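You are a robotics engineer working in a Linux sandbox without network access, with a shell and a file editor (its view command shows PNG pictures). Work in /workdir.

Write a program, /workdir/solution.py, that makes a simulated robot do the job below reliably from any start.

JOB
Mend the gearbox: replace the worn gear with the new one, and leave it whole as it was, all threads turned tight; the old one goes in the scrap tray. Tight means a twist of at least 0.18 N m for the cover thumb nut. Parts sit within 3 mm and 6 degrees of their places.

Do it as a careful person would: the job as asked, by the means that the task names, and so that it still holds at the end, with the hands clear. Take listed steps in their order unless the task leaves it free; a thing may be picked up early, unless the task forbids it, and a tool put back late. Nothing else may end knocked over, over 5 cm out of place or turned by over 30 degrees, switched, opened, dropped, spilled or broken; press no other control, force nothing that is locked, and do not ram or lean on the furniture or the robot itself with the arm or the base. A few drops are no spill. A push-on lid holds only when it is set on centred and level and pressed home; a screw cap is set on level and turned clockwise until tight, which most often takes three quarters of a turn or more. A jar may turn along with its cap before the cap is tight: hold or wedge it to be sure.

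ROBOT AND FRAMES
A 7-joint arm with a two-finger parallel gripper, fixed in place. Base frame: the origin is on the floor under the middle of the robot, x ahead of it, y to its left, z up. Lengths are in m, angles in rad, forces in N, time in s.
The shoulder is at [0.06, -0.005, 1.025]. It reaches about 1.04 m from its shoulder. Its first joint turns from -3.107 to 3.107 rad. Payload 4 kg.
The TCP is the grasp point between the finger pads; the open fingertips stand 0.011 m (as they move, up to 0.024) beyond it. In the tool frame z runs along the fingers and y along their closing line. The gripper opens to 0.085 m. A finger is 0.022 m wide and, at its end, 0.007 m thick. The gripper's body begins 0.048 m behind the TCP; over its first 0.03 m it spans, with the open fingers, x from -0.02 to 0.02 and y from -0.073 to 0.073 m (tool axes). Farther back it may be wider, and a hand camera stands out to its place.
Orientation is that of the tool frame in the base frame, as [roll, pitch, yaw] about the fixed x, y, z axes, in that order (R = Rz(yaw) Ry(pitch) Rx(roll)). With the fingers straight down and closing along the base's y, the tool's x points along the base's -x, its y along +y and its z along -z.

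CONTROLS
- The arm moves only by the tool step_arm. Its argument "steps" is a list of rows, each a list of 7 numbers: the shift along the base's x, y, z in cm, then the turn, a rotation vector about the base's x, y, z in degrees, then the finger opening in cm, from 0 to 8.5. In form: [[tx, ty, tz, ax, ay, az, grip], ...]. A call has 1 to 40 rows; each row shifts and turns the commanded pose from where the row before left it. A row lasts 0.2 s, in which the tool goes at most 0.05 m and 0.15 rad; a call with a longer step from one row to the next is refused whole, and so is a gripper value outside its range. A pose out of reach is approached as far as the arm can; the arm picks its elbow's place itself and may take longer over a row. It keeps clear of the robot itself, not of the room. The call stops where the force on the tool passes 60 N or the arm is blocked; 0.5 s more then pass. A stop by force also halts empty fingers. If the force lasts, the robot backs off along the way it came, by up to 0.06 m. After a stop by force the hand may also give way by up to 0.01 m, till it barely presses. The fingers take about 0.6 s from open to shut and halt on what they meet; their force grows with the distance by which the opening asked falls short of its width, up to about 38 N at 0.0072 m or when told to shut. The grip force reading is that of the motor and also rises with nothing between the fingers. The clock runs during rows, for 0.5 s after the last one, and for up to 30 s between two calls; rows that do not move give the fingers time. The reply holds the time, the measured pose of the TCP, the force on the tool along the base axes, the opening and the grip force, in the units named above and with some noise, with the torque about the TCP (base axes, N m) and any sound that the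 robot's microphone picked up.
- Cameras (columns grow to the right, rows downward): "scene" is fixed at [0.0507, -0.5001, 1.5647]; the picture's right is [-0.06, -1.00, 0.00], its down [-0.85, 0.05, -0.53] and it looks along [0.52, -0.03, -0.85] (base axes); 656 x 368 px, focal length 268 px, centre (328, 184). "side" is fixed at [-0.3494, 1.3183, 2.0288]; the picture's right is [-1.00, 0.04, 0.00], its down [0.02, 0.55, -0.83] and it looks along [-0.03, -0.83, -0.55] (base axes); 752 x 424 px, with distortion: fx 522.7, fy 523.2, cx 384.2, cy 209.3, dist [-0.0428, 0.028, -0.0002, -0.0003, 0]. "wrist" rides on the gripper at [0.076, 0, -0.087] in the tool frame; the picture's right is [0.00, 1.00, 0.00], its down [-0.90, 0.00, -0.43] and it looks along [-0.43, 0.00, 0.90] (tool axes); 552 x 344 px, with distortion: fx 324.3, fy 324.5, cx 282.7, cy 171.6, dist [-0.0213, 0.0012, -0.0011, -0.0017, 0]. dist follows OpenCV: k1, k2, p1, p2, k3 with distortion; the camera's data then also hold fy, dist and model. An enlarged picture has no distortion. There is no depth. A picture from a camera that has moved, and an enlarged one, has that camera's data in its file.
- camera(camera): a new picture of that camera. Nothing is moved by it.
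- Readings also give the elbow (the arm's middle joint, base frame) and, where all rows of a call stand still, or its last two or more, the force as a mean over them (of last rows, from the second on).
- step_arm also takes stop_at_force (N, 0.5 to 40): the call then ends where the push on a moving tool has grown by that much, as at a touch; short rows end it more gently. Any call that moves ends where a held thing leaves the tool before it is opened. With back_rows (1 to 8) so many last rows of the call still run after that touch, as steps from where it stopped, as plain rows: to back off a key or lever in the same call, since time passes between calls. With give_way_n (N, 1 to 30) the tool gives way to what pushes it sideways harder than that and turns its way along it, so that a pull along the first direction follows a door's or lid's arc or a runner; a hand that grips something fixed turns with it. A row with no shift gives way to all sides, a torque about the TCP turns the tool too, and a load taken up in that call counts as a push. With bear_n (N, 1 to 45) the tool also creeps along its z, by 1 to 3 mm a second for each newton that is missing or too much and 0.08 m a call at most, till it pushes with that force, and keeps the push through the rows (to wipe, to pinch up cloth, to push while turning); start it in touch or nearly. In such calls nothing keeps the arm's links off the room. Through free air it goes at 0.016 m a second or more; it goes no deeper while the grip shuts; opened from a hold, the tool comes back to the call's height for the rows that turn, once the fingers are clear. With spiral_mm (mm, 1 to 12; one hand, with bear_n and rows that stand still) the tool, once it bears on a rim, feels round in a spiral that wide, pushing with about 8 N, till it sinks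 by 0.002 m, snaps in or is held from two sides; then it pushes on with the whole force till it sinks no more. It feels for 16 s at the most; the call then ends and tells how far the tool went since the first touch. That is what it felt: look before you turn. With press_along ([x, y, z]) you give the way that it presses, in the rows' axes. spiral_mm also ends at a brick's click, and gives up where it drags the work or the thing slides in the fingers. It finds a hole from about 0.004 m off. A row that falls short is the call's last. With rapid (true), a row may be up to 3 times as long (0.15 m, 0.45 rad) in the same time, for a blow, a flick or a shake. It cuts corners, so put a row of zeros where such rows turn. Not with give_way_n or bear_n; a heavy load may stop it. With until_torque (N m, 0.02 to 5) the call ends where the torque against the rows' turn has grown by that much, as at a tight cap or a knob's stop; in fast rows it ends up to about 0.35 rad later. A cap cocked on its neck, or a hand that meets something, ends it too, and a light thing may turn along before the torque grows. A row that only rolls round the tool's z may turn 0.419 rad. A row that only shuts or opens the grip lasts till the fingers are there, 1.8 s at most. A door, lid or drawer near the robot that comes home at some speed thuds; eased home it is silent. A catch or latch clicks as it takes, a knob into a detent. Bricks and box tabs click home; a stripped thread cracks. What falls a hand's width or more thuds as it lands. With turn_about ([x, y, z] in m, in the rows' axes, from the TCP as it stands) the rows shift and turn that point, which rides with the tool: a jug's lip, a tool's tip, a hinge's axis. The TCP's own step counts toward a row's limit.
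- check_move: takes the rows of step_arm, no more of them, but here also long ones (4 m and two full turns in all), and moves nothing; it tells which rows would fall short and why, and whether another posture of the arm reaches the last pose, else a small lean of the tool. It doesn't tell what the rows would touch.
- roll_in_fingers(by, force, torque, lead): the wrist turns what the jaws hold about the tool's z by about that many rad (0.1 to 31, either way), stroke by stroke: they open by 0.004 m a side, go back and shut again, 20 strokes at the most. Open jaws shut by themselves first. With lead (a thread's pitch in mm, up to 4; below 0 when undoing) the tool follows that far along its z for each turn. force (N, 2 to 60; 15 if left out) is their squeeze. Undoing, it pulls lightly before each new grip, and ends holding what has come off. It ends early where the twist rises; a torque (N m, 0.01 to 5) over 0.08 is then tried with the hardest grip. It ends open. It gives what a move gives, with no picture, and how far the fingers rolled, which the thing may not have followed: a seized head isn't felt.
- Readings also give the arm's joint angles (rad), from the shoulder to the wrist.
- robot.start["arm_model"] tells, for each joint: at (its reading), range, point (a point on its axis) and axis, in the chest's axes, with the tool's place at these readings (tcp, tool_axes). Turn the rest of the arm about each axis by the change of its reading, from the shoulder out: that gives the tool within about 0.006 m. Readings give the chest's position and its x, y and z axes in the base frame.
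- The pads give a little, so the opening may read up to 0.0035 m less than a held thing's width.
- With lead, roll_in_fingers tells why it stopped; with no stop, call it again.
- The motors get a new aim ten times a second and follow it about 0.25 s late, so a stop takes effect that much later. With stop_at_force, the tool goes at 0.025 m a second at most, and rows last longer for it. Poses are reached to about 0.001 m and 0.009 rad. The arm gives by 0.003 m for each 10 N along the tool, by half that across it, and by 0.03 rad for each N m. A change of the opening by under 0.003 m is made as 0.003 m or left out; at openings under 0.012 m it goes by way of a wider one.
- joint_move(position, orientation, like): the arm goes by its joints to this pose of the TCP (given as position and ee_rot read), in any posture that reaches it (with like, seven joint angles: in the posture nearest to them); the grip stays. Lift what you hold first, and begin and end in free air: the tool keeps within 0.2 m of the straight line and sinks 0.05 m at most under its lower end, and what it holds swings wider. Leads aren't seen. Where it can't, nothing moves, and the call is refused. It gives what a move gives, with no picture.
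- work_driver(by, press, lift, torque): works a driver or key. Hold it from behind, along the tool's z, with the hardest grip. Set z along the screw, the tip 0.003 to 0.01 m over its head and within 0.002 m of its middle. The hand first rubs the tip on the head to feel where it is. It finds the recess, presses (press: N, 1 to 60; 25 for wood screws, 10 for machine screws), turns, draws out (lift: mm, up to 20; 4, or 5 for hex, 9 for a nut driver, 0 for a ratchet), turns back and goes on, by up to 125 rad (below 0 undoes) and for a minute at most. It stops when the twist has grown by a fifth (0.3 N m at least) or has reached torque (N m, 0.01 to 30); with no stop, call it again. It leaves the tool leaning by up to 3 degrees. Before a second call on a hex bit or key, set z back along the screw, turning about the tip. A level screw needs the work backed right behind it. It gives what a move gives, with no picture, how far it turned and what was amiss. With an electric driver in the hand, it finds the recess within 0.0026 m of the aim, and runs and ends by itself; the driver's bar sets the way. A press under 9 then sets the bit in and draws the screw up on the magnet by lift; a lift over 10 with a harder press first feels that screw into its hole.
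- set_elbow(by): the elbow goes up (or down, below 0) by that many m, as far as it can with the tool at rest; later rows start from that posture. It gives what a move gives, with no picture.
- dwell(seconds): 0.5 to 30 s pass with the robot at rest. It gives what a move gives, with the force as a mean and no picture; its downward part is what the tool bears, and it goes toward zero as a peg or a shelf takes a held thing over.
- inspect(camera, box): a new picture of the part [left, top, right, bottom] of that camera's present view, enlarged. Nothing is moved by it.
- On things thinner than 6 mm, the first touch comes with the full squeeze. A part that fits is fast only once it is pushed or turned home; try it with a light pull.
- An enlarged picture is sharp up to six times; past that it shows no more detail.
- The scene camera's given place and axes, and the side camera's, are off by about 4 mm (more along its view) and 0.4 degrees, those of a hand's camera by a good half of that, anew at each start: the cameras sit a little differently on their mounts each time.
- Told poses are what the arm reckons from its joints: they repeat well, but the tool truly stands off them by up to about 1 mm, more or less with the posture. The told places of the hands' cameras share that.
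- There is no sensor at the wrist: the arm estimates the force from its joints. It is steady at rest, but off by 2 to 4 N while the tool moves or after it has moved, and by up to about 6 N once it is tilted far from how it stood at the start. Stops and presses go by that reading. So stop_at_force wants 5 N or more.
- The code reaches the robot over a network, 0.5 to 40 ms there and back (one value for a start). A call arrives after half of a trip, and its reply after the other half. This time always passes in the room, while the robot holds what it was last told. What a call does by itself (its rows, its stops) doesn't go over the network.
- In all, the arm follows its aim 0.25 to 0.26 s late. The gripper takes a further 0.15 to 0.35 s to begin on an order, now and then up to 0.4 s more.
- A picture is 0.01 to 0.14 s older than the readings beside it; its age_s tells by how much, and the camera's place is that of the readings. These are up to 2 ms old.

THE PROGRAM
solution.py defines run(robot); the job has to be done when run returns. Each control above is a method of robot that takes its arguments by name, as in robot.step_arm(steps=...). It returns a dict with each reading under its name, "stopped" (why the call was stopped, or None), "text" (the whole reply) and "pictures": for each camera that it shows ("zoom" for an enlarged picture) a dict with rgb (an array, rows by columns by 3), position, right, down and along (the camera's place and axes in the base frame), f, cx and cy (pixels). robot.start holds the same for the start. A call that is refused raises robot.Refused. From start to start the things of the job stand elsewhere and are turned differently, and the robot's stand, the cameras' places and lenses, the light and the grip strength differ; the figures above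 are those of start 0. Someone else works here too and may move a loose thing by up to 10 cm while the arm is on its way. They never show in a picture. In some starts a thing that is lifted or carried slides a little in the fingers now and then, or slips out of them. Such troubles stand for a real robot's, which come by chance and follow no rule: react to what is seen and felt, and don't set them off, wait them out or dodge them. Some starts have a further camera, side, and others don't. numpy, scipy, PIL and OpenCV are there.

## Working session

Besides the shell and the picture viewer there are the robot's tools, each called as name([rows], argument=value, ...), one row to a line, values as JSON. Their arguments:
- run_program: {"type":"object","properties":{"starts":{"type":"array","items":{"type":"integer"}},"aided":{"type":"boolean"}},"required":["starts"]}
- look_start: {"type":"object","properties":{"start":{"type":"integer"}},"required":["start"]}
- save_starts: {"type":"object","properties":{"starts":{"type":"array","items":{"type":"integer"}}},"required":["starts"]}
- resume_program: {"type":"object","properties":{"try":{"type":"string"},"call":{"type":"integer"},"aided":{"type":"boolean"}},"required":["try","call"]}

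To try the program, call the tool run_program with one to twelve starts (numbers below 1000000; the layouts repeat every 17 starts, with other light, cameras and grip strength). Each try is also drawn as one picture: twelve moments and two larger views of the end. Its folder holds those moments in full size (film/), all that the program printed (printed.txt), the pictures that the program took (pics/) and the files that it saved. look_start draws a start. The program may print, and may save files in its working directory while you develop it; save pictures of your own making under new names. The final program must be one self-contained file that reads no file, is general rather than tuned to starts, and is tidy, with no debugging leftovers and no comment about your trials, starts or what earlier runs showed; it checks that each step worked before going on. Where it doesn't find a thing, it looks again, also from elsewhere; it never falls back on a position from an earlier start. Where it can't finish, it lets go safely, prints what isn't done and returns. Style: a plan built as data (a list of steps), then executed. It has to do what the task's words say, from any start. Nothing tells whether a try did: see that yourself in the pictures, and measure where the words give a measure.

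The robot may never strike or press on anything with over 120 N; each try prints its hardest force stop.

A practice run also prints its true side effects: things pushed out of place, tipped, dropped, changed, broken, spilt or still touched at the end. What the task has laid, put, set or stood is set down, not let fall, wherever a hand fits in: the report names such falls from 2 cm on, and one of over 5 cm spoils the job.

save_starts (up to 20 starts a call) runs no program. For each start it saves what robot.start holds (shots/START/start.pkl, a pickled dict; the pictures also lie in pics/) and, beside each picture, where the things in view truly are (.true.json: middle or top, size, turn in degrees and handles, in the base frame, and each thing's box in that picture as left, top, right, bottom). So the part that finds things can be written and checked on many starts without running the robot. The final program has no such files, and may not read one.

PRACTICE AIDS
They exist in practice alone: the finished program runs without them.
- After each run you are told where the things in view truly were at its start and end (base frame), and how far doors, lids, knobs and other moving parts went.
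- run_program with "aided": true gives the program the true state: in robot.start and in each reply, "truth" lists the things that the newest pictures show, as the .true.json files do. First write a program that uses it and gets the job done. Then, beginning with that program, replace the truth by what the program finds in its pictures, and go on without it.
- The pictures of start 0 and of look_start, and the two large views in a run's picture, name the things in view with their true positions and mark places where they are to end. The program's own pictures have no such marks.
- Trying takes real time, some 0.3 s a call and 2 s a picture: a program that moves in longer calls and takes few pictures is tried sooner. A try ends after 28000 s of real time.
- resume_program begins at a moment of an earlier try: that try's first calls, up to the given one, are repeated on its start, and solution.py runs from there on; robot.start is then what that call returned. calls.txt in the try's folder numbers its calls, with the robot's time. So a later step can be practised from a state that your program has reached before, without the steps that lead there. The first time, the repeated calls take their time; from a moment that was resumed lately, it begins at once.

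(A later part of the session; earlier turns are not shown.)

run_program(starts=[1055,1060,1061,1062,1063,1064,1065,1066,1067,1068,1069,1070])

```text
start 1055: the program ran to its end; ended at 817 s after 348 calls; force stops 0; side effects: none; picture: runs/041_start1055/film.png
truly, at the start (base frame, m): ice cream churn middle [0.495, -0.441, 0.827], turned -135.0 degrees; new gear middle [0.651, -0.173, 0.764], turned -132.0 degrees; green double gear middle [0.46, -0.477, 0.877], turned -135.0 degrees; brass drive pinion middle [0.499, -0.486, 0.897], turned -135.0 degrees; clear gear cover middle [0.49, -0.441, 0.907], turned -135.0 degrees; orange spacer collar middle [0.499, -0.486, 0.907], turned -135.0 degrees; red churn crank middle [0.523, -0.462, 0.934], turned -135.0 degrees; cover thumb nut middle [0.53, -0.389, 0.909], turned -135.0 degrees; cover thumb nut middle [0.433, -0.427, 0.909], turned -135.0 degrees; black crank cap middle [0.5, -0.486, 0.933], turned -135.0 degrees; worn gear middle [0.495, -0.441, 0.874], turned -135.0 degrees; icream scrap top [0.269, -0.592, 0.752], turned -136.0 degrees
truly, at the end (base frame, m): ice cream churn middle [0.495, -0.442, 0.827], turned -135.0 degrees; new gear middle [0.495, -0.442, 0.874], turned -135.0 degrees; green double gear middle [0.46, -0.477, 0.877], turned -133.0 degrees; brass drive pinion middle [0.499, -0.487, 0.897], turned -135.0 degrees; clear gear cover middle [0.491, -0.441, 0.907], turned -135.0 degrees; orange spacer collar middle [0.499, -0.487, 0.907], turned -135.0 degrees; red churn crank middle [0.524, -0.462, 0.934], turned -135.0 degrees; cover thumb nut middle [0.531, -0.389, 0.909], turned -160.0 degrees; cover thumb nut middle [0.433, -0.427, 0.909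], turned 144.0 degrees; black crank cap middle [0.5, -0.486, 0.933], turned -119.0 degrees; worn gear middle [0.267, -0.588, 0.764], turned -165.0 degrees; icream scrap top [0.269, -0.592, 0.752], turned -136.0 degrees; churn leaflet middle [0.693, -0.639, 0.881], turned -135.0 degrees; scrap tray middle [0.269, -0.592, 0.756], turned -136.0 degrees; blue spares tray middle [0.658, -0.179, 0.756], turned -132.0 degrees
Done: look the work over
Done: pull off the cap
Done: lift off the crank
Done: lift off the collar
Done: unscrew the front thumb nut
Done: unscrew the left thumb nut
Done: lift off the cover
Done: take out the pinion
Done: take out the green gear
Done: lay the worn gear in the scrap tray
Done: fit the new gear
Done: fit the green gear
Done: fit the pinion
Done: fit the cover
left thumb nut: tight at 0.35 N m
Done: screw the left thumb nut tight
front thumb nut: tight at 0.36 N m
Done: screw the front thumb nut tight
Done: fit the collar
Done: fit the crank
Done: press on the cap
Done: true up the crank
Done: check the scrap tray
Done: check the gearbox

start 1060: the program ran to its end; ended at 780 s after 334 calls; force stops 0; side effects: none; picture: runs/041_start1060/film.png
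truly, at the start (base frame, m): ice cream churn middle [0.424, -0.441, 0.827], turned -135.0 degrees; new gear middle [0.586, -0.175, 0.764], turned -137.0 degrees; green double gear middle [0.389, -0.477, 0.877], turned -135.0 degrees; brass drive pinion middle [0.428, -0.486, 0.897], turned -135.0 degrees; clear gear cover middle [0.419, -0.44, 0.907], turned -135.0 degrees; orange spacer collar middle [0.429, -0.486, 0.907], turned -135.0 degrees; red churn crank middle [0.453, -0.462, 0.934], turned -135.0 degrees; cover thumb nut middle [0.46, -0.389, 0.909], turned -135.0 degrees; cover thumb nut middle [0.362, -0.427, 0.909], turned -135.0 degrees; black crank cap middle [0.429, -0.486, 0.933], turned -135.0 degrees; worn gear middle [0.424, -0.441, 0.874], turned -135.0 degrees; icream scrap top [0.159, -0.597, 0.752], turned -125.0 degrees
truly, at the end (base frame, m): ice cream churn middle [0.424, -0.441, 0.827], turned -135.0 degrees; new gear middle [0.424, -0.441, 0.874], turned -136.0 degrees; green double gear middle [0.389, -0.477, 0.877], turned -134.0 degrees; brass drive pinion middle [0.428, -0.486, 0.897], turned -135.0 degrees; clear gear cover middle [0.419, -0.44, 0.907], turned -135.0 degrees; orange spacer collar middle [0.428, -0.486, 0.907], turned -135.0 degrees; red churn crank middle [0.453, -0.462, 0.934], turned -135.0 degrees; cover thumb nut middle [0.46, -0.389, 0.909], turned -169.0 degrees; cover thumb nut middle [0.362, -0.427, 0.909], turned -169.0 degrees; black crank cap middle [0.429, -0.486, 0.933], turned -136.0 degrees; worn gear middle [0.159, -0.601, 0.764], turned -165.0 degrees; icream scrap top [0.159, -0.597, 0.752], turned -125.0 degrees; churn leaflet middle [0.622, -0.639, 0.881], turned -135.0 degrees; scrap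 tray middle [0.159, -0.597, 0.756], turned -125.0 degrees
Done: look the work over
Done: pull off the cap
Done: lift off the crank
Done: lift off the collar
Done: unscrew the front thumb nut
Done: unscrew the left thumb nut
Done: lift off the cover
Done: take out the pinion
Done: take out the green gear
Done: lay the worn gear in the scrap tray
Done: fit the new gear
Done: fit the green gear
Done: fit the pinion
Done: fit the cover
left thumb nut: tight at 0.30 N m
Done: screw the left thumb nut tight
front thumb nut: tight at 0.47 N m
Done: screw the front thumb nut tight
Done: fit the collar
Done: fit the crank
Done: press on the cap
Done: true up the crank
Done: check the scrap tray
Done: check the gearbox

start 1061: the program ran to its end; ended at 790 s after 342 calls; force stops 0; side effects: none; picture: runs/041_start1061/film.png
truly, at the start (base frame, m): ice cream churn middle [0.53, -0.406, 0.827], turned -135.0 degrees; new gear middle [0.663, -0.149, 0.764], turned -147.0 degrees; green double gear middle [0.495, -0.441, 0.877], turned -135.0 degrees; brass drive pinion middle [0.534, -0.451, 0.897], turned -135.0 degrees; clear gear cover middle [0.525, -0.405, 0.907], turned -135.0 degrees; orange spacer collar middle [0.535, -0.45, 0.907], turned -135.0 degrees; red churn crank middle [0.559, -0.427, 0.934], turned -135.0 degrees; cover thumb nut middle [0.566, -0.353, 0.909], turned -135.0 degrees; cover thumb nut middle [0.468, -0.392, 0.909], turned -135.0 degrees; black crank cap middle [0.535, -0.45, 0.933], turned -135.0 degrees; worn gear middle [0.53, -0.406, 0.874], turned -135.0 degrees; icream scrap top [0.254, -0.587, 0.752], turned -118.0 degrees
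truly, at the end (base frame, m): ice cream churn middle [0.531, -0.406, 0.827], turned -135.0 degrees; new gear middle [0.531, -0.406, 0.874], turned -136.0 degrees; green double gear middle [0.495, -0.441, 0.877], turned -132.0 degrees; brass drive pinion middle [0.534, -0.451, 0.897], turned -137.0 degrees; clear gear cover middle [0.526, -0.405, 0.907], turned -135.0 degrees; orange spacer collar middle [0.534, -0.451, 0.907], turned -140.0 degrees; red churn crank middle [0.559, -0.427, 0.934], turned -137.0 degrees; cover thumb nut middle [0.566, -0.354, 0.909], turned 161.0 degrees; cover thumb nut middle [0.469, -0.391, 0.909], turned 86.0 degrees; black crank cap middle [0.535, -0.45, 0.933], turned -124.0 degrees; worn gear middle [0.252, -0.586, 0.764], turned -165.0 degrees; icream scrap top [0.254, -0.587, 0.752], turned -118.0 degrees; churn leaflet middle [0.728, -0.604, 0.881], turned -135.0 degrees; blue spares tray middle [0.668, -0.157, 0.756], turned -147.0 degrees
Done: look the work over
Done: pull off the cap
Done: lift off the crank
Done: lift off the collar
Done: unscrew the front thumb nut
Done: unscrew the left thumb nut
Done: lift off the cover
Done: take out the pinion
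Done: take out the green gear
Done: lay the worn gear in the scrap tray
Done: fit the new gear
Done: fit the green gear
Done: fit the pinion
Done: fit the cover
left thumb nut: tight at 0.48 N m
Done: screw the left thumb nut tight
front thumb nut: tight at 0.40 N m
Done: screw the front thumb nut tight
Done: fit the collar
Done: fit the crank
Done: press on the cap
Done: true up the crank
Done: check the scrap tray
Done: check the gearbox

start 1062: the program ran to its end; ended at 803 s after 352 calls; force stops 0; side effects: none; picture: runs/041_start1062/film.png
truly, at the start (base frame, m): ice cream churn middle [0.354, -0.441, 0.827], turned -135.0 degrees; new gear middle [0.505, -0.173, 0.764], turned -152.0 degrees; green double gear middle [0.318, -0.477, 0.877], turned -135.0 degrees; brass drive pinion middle [0.357, -0.486, 0.897], turned -135.0 degrees; clear gear cover middle [0.349, -0.44, 0.907], turned -135.0 degrees; orange spacer collar middle [0.358, -0.486, 0.907], turned -135.0 degrees; red churn crank middle [0.382, -0.462, 0.934], turned -135.0 degrees; cover thumb nut middle [0.389, -0.389, 0.909], turned -135.0 degrees; cover thumb nut middle [0.291, -0.427, 0.909], turned -135.0 degrees; black crank cap middle [0.358, -0.486, 0.933], turned -135.0 degrees; worn gear middle [0.354, -0.441, 0.874], turned -135.0 degrees; icream scrap top [0.102, -0.611, 0.752], turned -138.0 degrees; blue spares tray middle [0.509, -0.182, 0.756], turned -152.0 degrees
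truly, at the end (base frame, m): ice cream churn middle [0.353, -0.443, 0.827], turned -135.0 degrees; new gear middle [0.353, -0.443, 0.874], turned -135.0 degrees; green double gear middle [0.318, -0.478, 0.877], turned -134.0 degrees; brass drive pinion middle [0.356, -0.488, 0.897], turned -137.0 degrees; clear gear cover middle [0.348, -0.443, 0.907], turned -135.0 degrees; orange spacer collar middle [0.356, -0.488, 0.907], turned -134.0 degrees; red churn crank middle [0.381, -0.465, 0.935], turned -136.0 degrees; cover thumb nut middle [0.388, -0.39, 0.909], turned -170.0 degrees; cover thumb nut middle [0.291, -0.429, 0.909], turned -7.0 degrees; black crank cap middle [0.356, -0.488, 0.932], turned -135.0 degrees; worn gear middle [0.102, -0.612, 0.764], turned -165.0 degrees; icream scrap top [0.102, -0.611, 0.752], turned -138.0 degrees; churn leaflet middle [0.551, -0.639, 0.881], turned -135.0 degrees; scrap tray middle [0.102, -0.611, 0.756], turned -138.0 degrees; blue spares tray middle [0.509, -0.182, 0.756], turned -152.0 degrees
Done: look the work over
Done: pull off the cap
Done: lift off the crank
Done: lift off the collar
front thumb nut: it is not where it was put
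Done: unscrew the front thumb nut
Done: unscrew the left thumb nut
Done: lift off the cover
Done: take out the pinion
Done: take out the green gear
Done: lay the worn gear in the scrap tray
Done: fit the new gear
Done: fit the green gear
Done: fit the pinion
Done: fit the cover
left thumb nut: tight at 0.45 N m
Done: screw the left thumb nut tight
front thumb nut: tight at 0.45 N m
Done: screw the front thumb nut tight
Done: fit the collar
Done: fit the crank
Done: press on the cap
Done: true up the crank
Done: check the scrap tray
Done: check the gearbox

start 1063: the program ran to its end; ended at 819 s after 345 calls; force stops 0; side effects: none; picture: runs/041_start1063/film.png
truly, at the start (base frame, m): ice cream churn middle [0.53, -0.406, 0.827], turned -135.0 degrees; new gear middle [0.675, -0.136, 0.764], turned -133.0 degrees; green double gear middle [0.495, -0.441, 0.877], turned -135.0 degrees; brass drive pinion middle [0.534, -0.451, 0.897], turned -135.0 degrees; clear gear cover middle [0.525, -0.405, 0.907], turned -135.0 degrees; orange spacer collar middle [0.535, -0.451, 0.907], turned -135.0 degrees; red churn crank middle [0.559, -0.427, 0.934], turned -135.0 degrees; cover thumb nut middle [0.566, -0.354, 0.909], turned -135.0 degrees; cover thumb nut middle [0.468, -0.392, 0.909], turned -135.0 degrees; black crank cap middle [0.535, -0.45, 0.933], turned -135.0 degrees; worn gear middle [0.53, -0.406, 0.874], turned -135.0 degrees; icream scrap top [0.239, -0.57, 0.752], turned -128.0 degrees
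truly, at the end (base frame, m): ice cream churn middle [0.53, -0.406, 0.827], turned -135.0 degrees; new gear middle [0.53, -0.406, 0.874], turned -136.0 degrees; green double gear middle [0.495, -0.441, 0.877], turned -134.0 degrees; brass drive pinion middle [0.534, -0.451, 0.897], turned -136.0 degrees; clear gear cover middle [0.525, -0.406, 0.907], turned -135.0 degrees; orange spacer collar middle [0.534, -0.451, 0.907], turned -135.0 degrees; red churn crank middle [0.558, -0.427, 0.934], turned -136.0 degrees; cover thumb nut middle [0.566, -0.354, 0.909], turned 54.0 degrees; cover thumb nut middle [0.468, -0.392, 0.909], turned -123.0 degrees; black crank cap middle [0.534, -0.45, 0.933], turned -138.0 degrees; worn gear middle [0.24, -0.569, 0.764], turned -165.0 degrees; icream scrap top [0.239, -0.57, 0.752], turned -128.0 degrees; churn leaflet middle [0.728, -0.604, 0.881], turned -135.0 degrees; blue spares tray middle [0.683, -0.143, 0.756], turned -133.0 degrees
Done: look the work over
Done: pull off the cap
Done: lift off the crank
Done: lift off the collar
Done: unscrew the front thumb nut
Done: unscrew the left thumb nut
Done: lift off the cover
Done: take out the pinion
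Done: take out the green gear
Done: lay the worn gear in the scrap tray
Done: fit the new gear
Done: fit the green gear
Done: fit the pinion
Done: fit the cover
left thumb nut: tight at 0.53 N m
Done: screw the left thumb nut tight
front thumb nut: stopped in row 4: the held thing left the tool; the commanded pose is now the measured one
front thumb nut: tight at 0.34 N m
Done: screw the front thumb nut tight
Done: fit the collar
Done: fit the crank
Done: press on the cap
Done: true up the crank
Done: check the scrap tray
Done: check the gearbox

start 1064: the program ran to its end; ended at 772 s after 343 calls; force stops 0; side effects: none; picture: runs/041_start1064/film.png
truly, at the start (base frame, m): ice cream churn middle [0.46, -0.335, 0.827], turned -135.0 degrees; new gear middle [0.631, -0.048, 0.764], turned -134.0 degrees; green double gear middle [0.424, -0.37, 0.877], turned -135.0 degrees; brass drive pinion middle [0.463, -0.38, 0.897], turned -135.0 degrees; clear gear cover middle [0.455, -0.334, 0.907], turned -135.0 degrees; orange spacer collar middle [0.464, -0.38, 0.907], turned -135.0 degrees; red churn crank middle [0.488, -0.356, 0.934], turned -135.0 degrees; cover thumb nut middle [0.495, -0.283, 0.909], turned -135.0 degrees; cover thumb nut middle [0.397, -0.321, 0.909], turned -135.0 degrees; black crank cap middle [0.464, -0.38, 0.933], turned -135.0 degrees; worn gear middle [0.46, -0.335, 0.874], turned -135.0 degrees; icream scrap top [0.166, -0.509, 0.752], turned -149.0 degrees; blue spares tray middle [0.638, -0.055, 0.756], turned -134.0 degrees
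truly, at the end (base frame, m): ice cream churn middle [0.459, -0.335, 0.827], turned -135.0 degrees; new gear middle [0.459, -0.335, 0.874], turned -135.0 degrees; green double gear middle [0.424, -0.371, 0.877], turned -132.0 degrees; brass drive pinion middle [0.463, -0.381, 0.897], turned -137.0 degrees; clear gear cover middle [0.454, -0.336, 0.907], turned -135.0 degrees; orange spacer collar middle [0.463, -0.382, 0.907], turned -135.0 degrees; red churn crank middle [0.488, -0.358, 0.935], turned -135.0 degrees; cover thumb nut middle [0.494, -0.283, 0.909], turned 70.0 degrees; cover thumb nut middle [0.397, -0.322, 0.909], turned 98.0 degrees; black crank cap middle [0.464, -0.382, 0.932], turned -125.0 degrees; worn gear middle [0.167, -0.512, 0.764], turned -167.0 degrees; icream scrap top [0.166, -0.509, 0.752], turned -149.0 degrees; churn leaflet middle [0.658, -0.533, 0.881], turned -135.0 degrees
Done: look the work over
Done: pull off the cap
Done: lift off the crank
Done: lift off the collar
Done: unscrew the front thumb nut
Done: unscrew the left thumb nut
Done: lift off the cover
Done: take out the pinion
Done: take out the green gear
Done: lay the worn gear in the scrap tray
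Done: fit the new gear
Done: fit the green gear
Done: fit the pinion
Done: fit the cover
left thumb nut: tight at 0.56 N m
Done: screw the left thumb nut tight
front thumb nut: tight at 0.71 N m
Done: screw the front thumb nut tight
Done: fit the collar
Done: fit the crank
Done: press on the cap
Done: true up the crank
Done: check the scrap tray
Done: check the gearbox

start 1065: the program ran to its end; ended at 778 s after 343 calls; force stops 0; side effects: none; picture: runs/041_start1065/film.png
truly, at the start (base frame, m): ice cream churn middle [0.46, -0.477, 0.827], turned -135.0 degrees; new gear middle [0.603, -0.215, 0.764], turned -122.0 degrees; green double gear middle [0.424, -0.512, 0.877], turned -135.0 degrees; brass drive pinion middle [0.463, -0.522, 0.897], turned -135.0 degrees; clear gear cover middle [0.455, -0.476, 0.907], turned -135.0 degrees; orange spacer collar middle [0.464, -0.521, 0.907], turned -135.0 degrees; red churn crank middle [0.488, -0.497, 0.934], turned -135.0 degrees; cover thumb nut middle [0.495, -0.424, 0.909], turned -135.0 degrees; cover thumb nut middle [0.397, -0.462, 0.909], turned -135.0 degrees; black crank cap middle [0.464, -0.521, 0.933], turned -135.0 degrees; worn gear middle [0.46, -0.477, 0.874], turned -135.0 degrees; icream scrap top [0.183, -0.645, 0.752], turned -146.0 degrees
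truly, at the end (base frame, m): ice cream churn middle [0.459, -0.478, 0.827], turned -134.0 degrees; new gear middle [0.459, -0.478, 0.874], turned -134.0 degrees; green double gear middle [0.424, -0.514, 0.877], turned -132.0 degrees; brass drive pinion middle [0.463, -0.523, 0.897], turned -135.0 degrees; clear gear cover middle [0.453, -0.477, 0.907], turned -134.0 degrees; orange spacer collar middle [0.463, -0.523, 0.907], turned -130.0 degrees; red churn crank middle [0.488, -0.499, 0.934], turned -136.0 degrees; cover thumb nut middle [0.493, -0.425, 0.909], turned 161.0 degrees; cover thumb nut middle [0.396, -0.465, 0.909], turned 55.0 degrees; black crank cap middle [0.464, -0.523, 0.932], turned -153.0 degrees; worn gear middle [0.184, -0.647, 0.764], turned -165.0 degrees; icream scrap top [0.183, -0.645, 0.752], turned -146.0 degrees; churn leaflet middle [0.657, -0.674, 0.881], turned -135.0 degrees; blue spares tray middle [0.611, -0.22, 0.756], turned -122.0 degrees
Done: look the work over
Done: pull off the cap
Done: lift off the crank
Done: lift off the collar
Done: unscrew the front thumb nut
Done: unscrew the left thumb nut
Done: lift off the cover
Done: take out the pinion
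Done: take out the green gear
Done: lay the worn gear in the scrap tray
Done: fit the new gear
Done: fit the green gear
Done: fit the pinion
Done: fit the cover
left thumb nut: tight at 0.46 N m
Done: screw the left thumb nut tight
front thumb nut: tight at 0.48 N m
Done: screw the front thumb nut tight
Done: fit the collar
Done: fit the crank
Done: press on the cap
Done: true up the crank
Done: check the scrap tray
Done: check the gearbox

start 1066: the program ran to its end; ended at 792 s after 352 calls; force stops 0; side effects: none; picture: runs/041_start1066/film.png
truly, at the start (base frame, m): ice cream churn middle [0.424, -0.371, 0.827], turned -135.0 degrees; new gear middle [0.583, -0.117, 0.764], turned -137.0 degrees; green double gear middle [0.389, -0.406, 0.877], turned -135.0 degrees; brass drive pinion middle [0.428, -0.416, 0.897], turned -135.0 degrees; clear gear cover middle [0.419, -0.37, 0.907], turned -135.0 degrees; orange spacer collar middle [0.429, -0.415, 0.907], turned -135.0 degrees; red churn crank middle [0.453, -0.391, 0.934], turned -135.0 degrees; cover thumb nut middle [0.46, -0.318, 0.909], turned -135.0 degrees; cover thumb nut middle [0.362, -0.356, 0.909], turned -135.0 degrees; black crank cap middle [0.429, -0.415, 0.933], turned -135.0 degrees; worn gear middle [0.424, -0.371, 0.874], turned -135.0 degrees; icream scrap top [0.167, -0.528, 0.752], turned -148.0 degrees
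truly, at the end (base frame, m): ice cream churn middle [0.425, -0.37, 0.827], turned -136.0 degrees; new gear middle [0.425, -0.369, 0.874], turned -149.0 degrees; green double gear middle [0.389, -0.404, 0.877], turned -132.0 degrees; brass drive pinion middle [0.428, -0.415, 0.897], turned -139.0 degrees; clear gear cover middle [0.419, -0.369, 0.907], turned -136.0 degrees; orange spacer collar middle [0.428, -0.415, 0.907], turned -141.0 degrees; red churn crank middle [0.452, -0.392, 0.935], turned -136.0 degrees; cover thumb nut middle [0.461, -0.318, 0.909], turned 70.0 degrees; cover thumb nut middle [0.363, -0.355, 0.909], turned 144.0 degrees; black crank cap middle [0.428, -0.415, 0.932], turned -128.0 degrees; worn gear middle [0.168, -0.528, 0.764], turned -165.0 degrees; icream scrap top [0.167, -0.528, 0.752], turned -148.0 degrees; churn leaflet middle [0.622, -0.568, 0.881], turned -135.0 degrees; blue spares tray middle [0.59, -0.125, 0.756], turned -137.0 degrees; scrap tray middle [0.167, -0.528, 0.756], turned -148.0 degrees
Done: look the work over
Done: pull off the cap
Done: lift off the crank
Done: lift off the collar
Done: unscrew the front thumb nut
Done: unscrew the left thumb nut
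Done: lift off the cover
Done: take out the pinion
Done: take out the green gear
Done: lay the worn gear in the scrap tray
new gear: stopped in row 5: the held thing left the tool; the commanded pose is now the measured one
Done: fit the new gear
Done: fit the green gear
Done: fit the pinion
Done: fit the cover
left thumb nut: tight at 0.54 N m
Done: screw the left thumb nut tight
front thumb nut: tight at 0.62 N m
Done: screw the front thumb nut tight
Done: fit the collar
Done: fit the crank
Done: press on the cap
Done: true up the crank
Done: check the scrap tray
Done: check the gearbox

start 1067: the program ran to its end; ended at 786 s after 343 calls; force stops 0; side effects: none; picture: runs/041_start1067/film.png
truly, at the start (base frame, m): ice cream churn middle [0.389, -0.477, 0.827], turned -135.0 degrees; new gear middle [0.55, -0.2, 0.764], turned -115.0 degrees; green double gear middle [0.354, -0.512, 0.877], turned -135.0 degrees; brass drive pinion middle [0.393, -0.522, 0.897], turned -135.0 degrees; clear gear cover middle [0.384, -0.476, 0.907], turned -135.0 degrees; orange spacer collar middle [0.393, -0.521, 0.907], turned -135.0 degrees; red churn crank middle [0.417, -0.497, 0.934], turned -135.0 degrees; cover thumb nut middle [0.424, -0.424, 0.909], turned -135.0 degrees; cover thumb nut middle [0.327, -0.462, 0.909], turned -135.0 degrees; black crank cap middle [0.393, -0.521, 0.933], turned -135.0 degrees; worn gear middle [0.389, -0.477, 0.874], turned -135.0 degrees; icream scrap top [0.143, -0.623, 0.752], turned -128.0 degrees
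truly, at the end (base frame, m): ice cream churn middle [0.389, -0.477, 0.827], turned -136.0 degrees; new gear middle [0.389, -0.477, 0.874], turned -135.0 degrees; green double gear middle [0.354, -0.512, 0.877], turned -135.0 degrees; brass drive pinion middle [0.392, -0.523, 0.897], turned -135.0 degrees; clear gear cover middle [0.384, -0.478, 0.907], turned -136.0 degrees; orange spacer collar middle [0.392, -0.523, 0.907], turned -136.0 degrees; red churn crank middle [0.416, -0.499, 0.935], turned -135.0 degrees; cover thumb nut middle [0.425, -0.425, 0.909], turned -169.0 degrees; cover thumb nut middle [0.327, -0.462, 0.909], turned 174.0 degrees; black crank cap middle [0.392, -0.523, 0.932], turned -133.0 degrees; worn gear middle [0.143, -0.625, 0.764], turned -164.0 degrees; icream scrap top [0.143, -0.623, 0.752], turned -128.0 degrees; churn leaflet middle [0.587, -0.674, 0.881], turned -135.0 degrees; scrap tray middle [0.143, -0.623, 0.756], turned -128.0 degrees
Done: look the work over
Done: pull off the cap
Done: lift off the crank
Done: lift off the collar
Done: unscrew the front thumb nut
Done: unscrew the left thumb nut
Done: lift off the cover
Done: take out the pinion
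Done: take out the green gear
Done: lay the worn gear in the scrap tray
Done: fit the new gear
Done: fit the green gear
Done: fit the pinion
Done: fit the cover
left thumb nut: tight at 0.40 N m
Done: screw the left thumb nut tight
front thumb nut: tight at 0.42 N m
Done: screw the front thumb nut tight
Done: fit the collar
Done: fit the crank
Done: press on the cap
Done: true up the crank
Done: check the scrap tray
Done: check the gearbox

start 1068: the program ran to its end; ended at 800 s after 341 calls; force stops 0; side effects: none; picture: runs/041_start1068/film.png
truly, at the start (base frame, m): ice cream churn middle [0.389, -0.547, 0.827], turned -135.0 degrees; new gear middle [0.555, -0.261, 0.764], turned -144.0 degrees; green double gear middle [0.354, -0.583, 0.877], turned -135.0 degrees; clear gear cover middle [0.384, -0.547, 0.907], turned -135.0 degrees; orange spacer collar middle [0.393, -0.592, 0.907], turned -135.0 degrees; red churn crank middle [0.417, -0.568, 0.934], turned -135.0 degrees; cover thumb nut middle [0.424, -0.495, 0.909], turned -135.0 degrees; cover thumb nut middle [0.327, -0.533, 0.909], turned -135.0 degrees; black crank cap middle [0.394, -0.592, 0.933], turned -135.0 degrees; worn gear middle [0.389, -0.547, 0.874], turned -135.0 degrees; icream scrap top [0.119, -0.707, 0.752], turned -109.0 degrees
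truly, at the end (base frame, m): ice cream churn middle [0.389, -0.549, 0.827], turned -135.0 degrees; new gear middle [0.389, -0.549, 0.874], turned -135.0 degrees; green double gear middle [0.354, -0.585, 0.877], turned -133.0 degrees; brass drive pinion middle [0.392, -0.595, 0.897], turned -135.0 degrees; clear gear cover middle [0.383, -0.549, 0.907], turned -135.0 degrees; orange spacer collar middle [0.392, -0.595, 0.907], turned -135.0 degrees; red churn crank middle [0.416, -0.571, 0.935], turned -135.0 degrees; cover thumb nut middle [0.424, -0.496, 0.909], turned 108.0 degrees; cover thumb nut middle [0.327, -0.535, 0.909], turned -137.0 degrees; black crank cap middle [0.392, -0.594, 0.932], turned -136.0 degrees; worn gear middle [0.118, -0.705, 0.764], turned -150.0 degrees; icream scrap top [0.119, -0.707, 0.752], turned -109.0 degrees; churn leaflet middle [0.587, -0.745, 0.881], turned -135.0 degrees
Done: look the work over
Done: pull off the cap
Done: lift off the crank
Done: lift off the collar
Done: unscrew the front thumb nut
Done: unscrew the left thumb nut
Done: lift off the cover
Done: take out the pinion
Done: take out the green gear
Done: lay the worn gear in the scrap tray
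Done: fit the new gear
Done: fit the green gear
Done: fit the pinion
Done: fit the cover
left thumb nut: tight at 0.33 N m
Done: screw the left thumb nut tight
front thumb nut: tight at 0.37 N m
Done: screw the front thumb nut tight
Done: fit the collar
Done: fit the crank
Done: press on the cap
Done: true up the crank
Done: check the scrap tray
Done: check the gearbox

start 1069: the program ran to its end; ended at 778 s after 333 calls; force stops 0; side effects: none; picture: runs/041_start1069/film.png
truly, at the start (base frame, m): ice cream churn middle [0.424, -0.441, 0.827], turned -135.0 degrees; new gear middle [0.591, -0.177, 0.764], turned -133.0 degrees; green double gear middle [0.389, -0.477, 0.877], turned -135.0 degrees; brass drive pinion middle [0.428, -0.486, 0.897], turned -135.0 degrees; clear gear cover middle [0.419, -0.44, 0.907], turned -135.0 degrees; orange spacer collar middle [0.429, -0.486, 0.907], turned -135.0 degrees; red churn crank middle [0.453, -0.462, 0.934], turned -135.0 degrees; cover thumb nut middle [0.46, -0.389, 0.909], turned -135.0 degrees; cover thumb nut middle [0.362, -0.427, 0.909], turned -135.0 degrees; black crank cap middle [0.429, -0.486, 0.933], turned -135.0 degrees; worn gear middle [0.424, -0.441, 0.874], turned -135.0 degrees; icream scrap top [0.191, -0.575, 0.752], turned -137.0 degrees; scrap tray middle [0.191, -0.575, 0.756], turned -137.0 degrees
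truly, at the end (base frame, m): ice cream churn middle [0.425, -0.441, 0.827], turned -135.0 degrees; new gear middle [0.425, -0.441, 0.874], turned -136.0 degrees; green double gear middle [0.389, -0.476, 0.877], turned -135.0 degrees; brass drive pinion middle [0.428, -0.486, 0.897], turned -136.0 degrees; clear gear cover middle [0.42, -0.44, 0.907], turned -136.0 degrees; orange spacer collar middle [0.428, -0.486, 0.907], turned -134.0 degrees; red churn crank middle [0.453, -0.462, 0.934], turned -136.0 degrees; cover thumb nut middle [0.46, -0.389, 0.909], turned -145.0 degrees; cover thumb nut middle [0.362, -0.426, 0.909], turned -126.0 degrees; black crank cap middle [0.428, -0.485, 0.933], turned -136.0 degrees; worn gear middle [0.191, -0.575, 0.764], turned -163.0 degrees; icream scrap top [0.191, -0.575, 0.752], turned -137.0 degrees; churn leaflet middle [0.622, -0.639, 0.881], turned -135.0 degrees; scrap tray middle [0.191, -0.575, 0.756], turned -137.0 degrees; blue spares tray middle [0.598, -0.184, 0.756], turned -133.0 degrees
Done: look the work over
Done: pull off the cap
Done: lift off the crank
Done: lift off the collar
Done: unscrew the front thumb nut
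Done: unscrew the left thumb nut
Done: lift off the cover
Done: take out the pinion
Done: take out the green gear
Done: lay the worn gear in the scrap tray
Done: fit the new gear
Done: fit the green gear
Done: fit the pinion
Done: fit the cover
left thumb nut: tight at 0.47 N m
Done: screw the left thumb nut tight
front thumb nut: tight at 0.50 N m
Done: screw the front thumb nut tight
Done: fit the collar
Done: fit the crank
Done: press on the cap
Done: true up the crank
Done: check the scrap tray
Done: check the gearbox

start 1070: the program ran to its end; ended at 911 s after 382 calls; force stops 0; side effects: none; picture: runs/041_start1070/film.png
truly, at the start (base frame, m): ice cream churn middle [0.495, -0.441, 0.827], turned -135.0 degrees; new gear middle [0.63, -0.204, 0.764], turned -129.0 degrees; green double gear middle [0.46, -0.477, 0.877], turned -135.0 degrees; brass drive pinion middle [0.499, -0.486, 0.897], turned -135.0 degrees; clear gear cover middle [0.49, -0.441, 0.907], turned -135.0 degrees; orange spacer collar middle [0.499, -0.486, 0.907], turned -135.0 degrees; red churn crank middle [0.523, -0.462, 0.934], turned -135.0 degrees; cover thumb nut middle [0.53, -0.389, 0.909], turned -135.0 degrees; cover thumb nut middle [0.433, -0.427, 0.909], turned -135.0 degrees; black crank cap middle [0.5, -0.486, 0.933], turned -135.0 degrees; worn gear middle [0.495, -0.441, 0.874], turned -135.0 degrees; icream scrap top [0.209, -0.603, 0.752], turned -139.0 degrees; blue spares tray middle [0.638, -0.21, 0.756], turned -129.0 degrees
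truly, at the end (base frame, m): ice cream churn middle [0.495, -0.441, 0.827], turned -135.0 degrees; new gear middle [0.495, -0.441, 0.874], turned -147.0 degrees; green double gear middle [0.46, -0.477, 0.877], turned -134.0 degrees; brass drive pinion middle [0.499, -0.486, 0.897], turned -136.0 degrees; clear gear cover middle [0.49, -0.44, 0.907], turned -135.0 degrees; orange spacer collar middle [0.499, -0.487, 0.907], turned -111.0 degrees; red churn crank middle [0.524, -0.462, 0.934], turned -136.0 degrees; cover thumb nut middle [0.53, -0.389, 0.909], turned 87.0 degrees; cover thumb nut middle [0.433, -0.427, 0.909], turned 23.0 degrees; black crank cap middle [0.5, -0.486, 0.933], turned -135.0 degrees; worn gear middle [0.21, -0.602, 0.764], turned -165.0 degrees; icream scrap top [0.209, -0.603, 0.752], turned -139.0 degrees; churn leaflet middle [0.693, -0.639, 0.881], turned -135.0 degrees; blue spares tray middle [0.638, -0.21, 0.756], turned -129.0 degrees
Done: look the work over
Done: pull off the cap
crank: stopped in row 5: the held thing left the tool; the commanded pose is now the measured one
Done: lift off the crank
Done: lift off the collar
Done: unscrew the front thumb nut
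Done: unscrew the left thumb nut
Done: lift off the cover
Done: take out the pinion
Done: take out the green gear
Done: lay the worn gear in the scrap tray
new gear: stopped in row 4: the held thing left the tool; the commanded pose is now the measured one
Done: fit the new gear
Done: fit the green gear
Done: fit the pinion
Done: fit the cover
left thumb nut: tight at 0.69 N m
Done: screw the left thumb nut tight
front thumb nut: tight at 0.59 N m
Done: screw the front thumb nut tight
Done: fit the collar
Done: fit the crank
Done: press on the cap
Done: true up the crank
Done: check the scrap tray
Done: check the gearbox
```

```bash
cd /workdir; cmp solution.py runs/044_solution.py && echo "same as saved build"; cmp solution.py runs/041_start1070/solution.py && echo "same as last run"; python3 -m py_compile solution.py && echo compiles; rm -rf __pycache__; echo "file reads / debug leftovers: $(grep -c 'open(\|pickle\|truth\|DEV\|_say' solution.py)"; for d in runs/041_start*; do echo "$d steps done: $(grep -c '^Done' $d/printed.txt) | $(grep -v '^Done' $d/printed.txt | cut -c1-60 | tr '\n' ';')"; done
```

```text
same as saved build
same as last run
compiles
file reads / debug leftovers: 0
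runs/041_start1055 steps done: 22 | left thumb nut: tight at 0.35 N m;front thumb nut: tight at 0.36 N m;
runs/041_start1060 steps done: 22 | left thumb nut: tight at 0.30 N m;front thumb nut: tight at 0.47 N m;
runs/041_start1061 steps done: 22 | left thumb nut: tight at 0.48 N m;front thumb nut: tight at 0.40 N m;
runs/041_start1062 steps done: 22 | front thumb nut: it is not where it was put;left thumb nut: tight at 0.45 N m;front thumb nut: tight at 0.45 N m;
runs/041_start1063 steps done: 22 | left thumb nut: tight at 0.53 N m;front thumb nut: stopped in row 4: the held thing left the t;front thumb nut: tight at 0.34 N m;
runs/041_start1064 steps done: 22 | left thumb nut: tight at 0.56 N m;front thumb nut: tight at 0.71 N m;
runs/041_start1065 steps done: 22 | left thumb nut: tight at 0.46 N m;front thumb nut: tight at 0.48 N m;
runs/041_start1066 steps done: 22 | new gear: stopped in row 5: the held thing left the tool; th;left thumb nut: tight at 0.54 N m;front thumb nut: tight at 0.62 N m;
runs/041_start1067 steps done: 22 | left thumb nut: tight at 0.40 N m;front thumb nut: tight at 0.42 N m;
runs/041_start1068 steps done: 22 | left thumb nut: tight at 0.33 N m;front thumb nut: tight at 0.37 N m;
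runs/041_start1069 steps done: 22 | left thumb nut: tight at 0.47 N m;front thumb nut: tight at 0.50 N m;
runs/041_start1070 steps done: 22 | crank: stopped in row 5: the held thing left the tool; the c;new gear: stopped in row 4: the held thing left the tool; th;left thumb nut: tight at 0.69 N m;front thumb nut: tight at 0.59 N m;
```

View /workdir/runs/041_start1070/film.png

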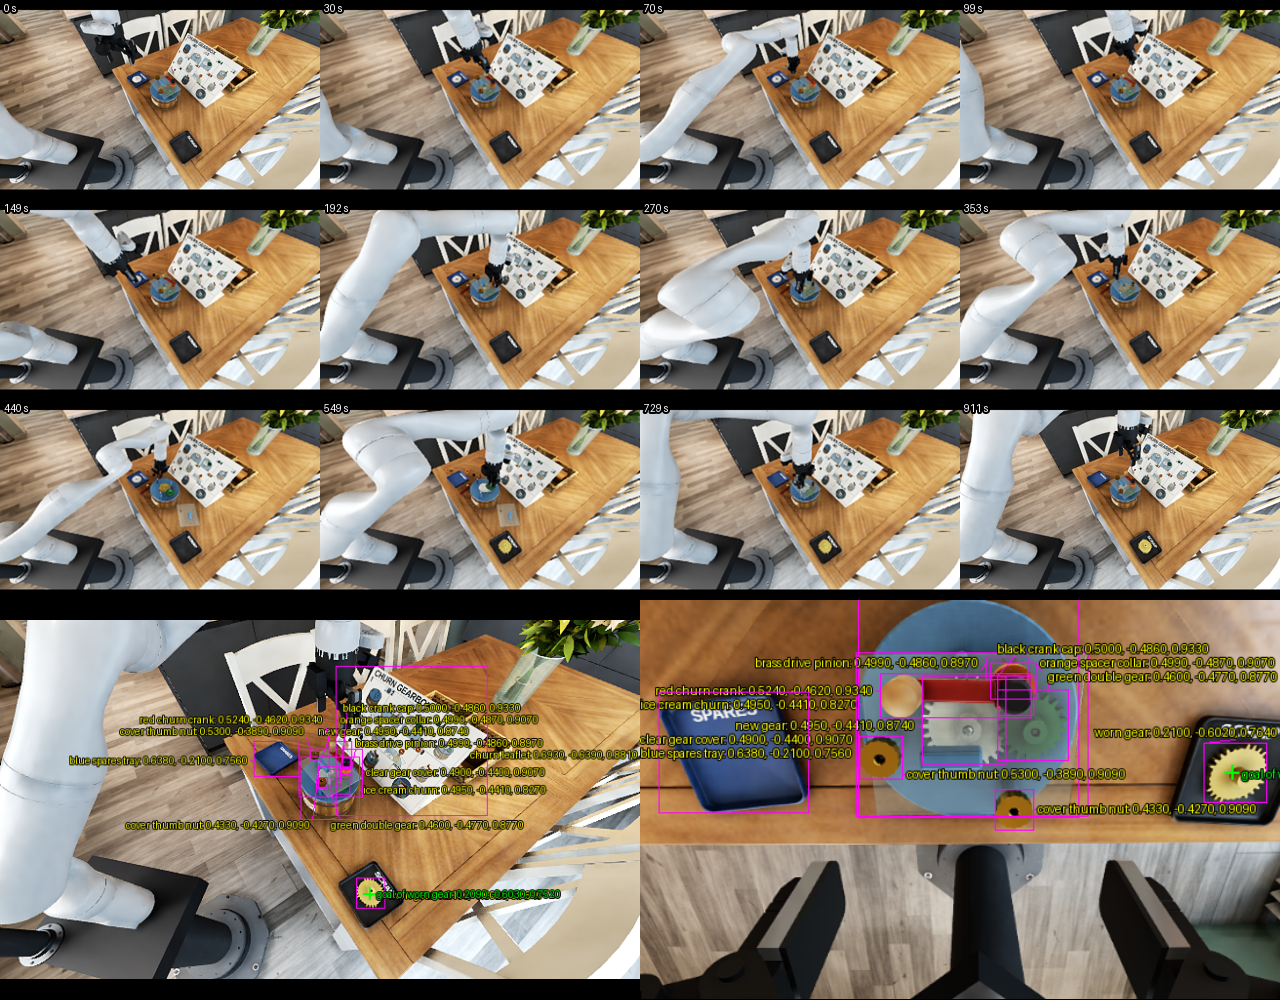

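View /workdir/runs/041_start1066/film.png

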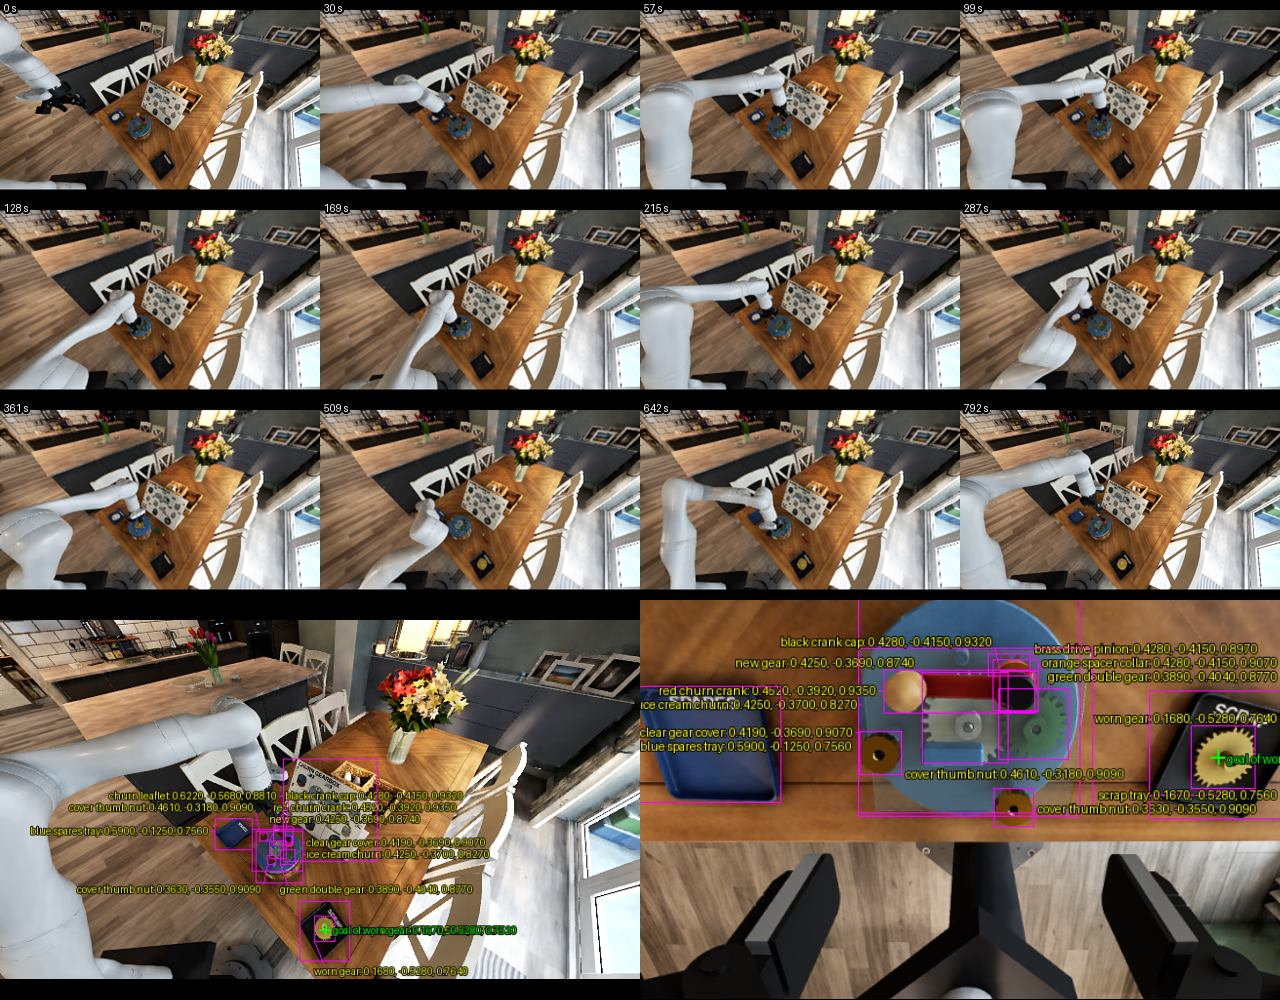

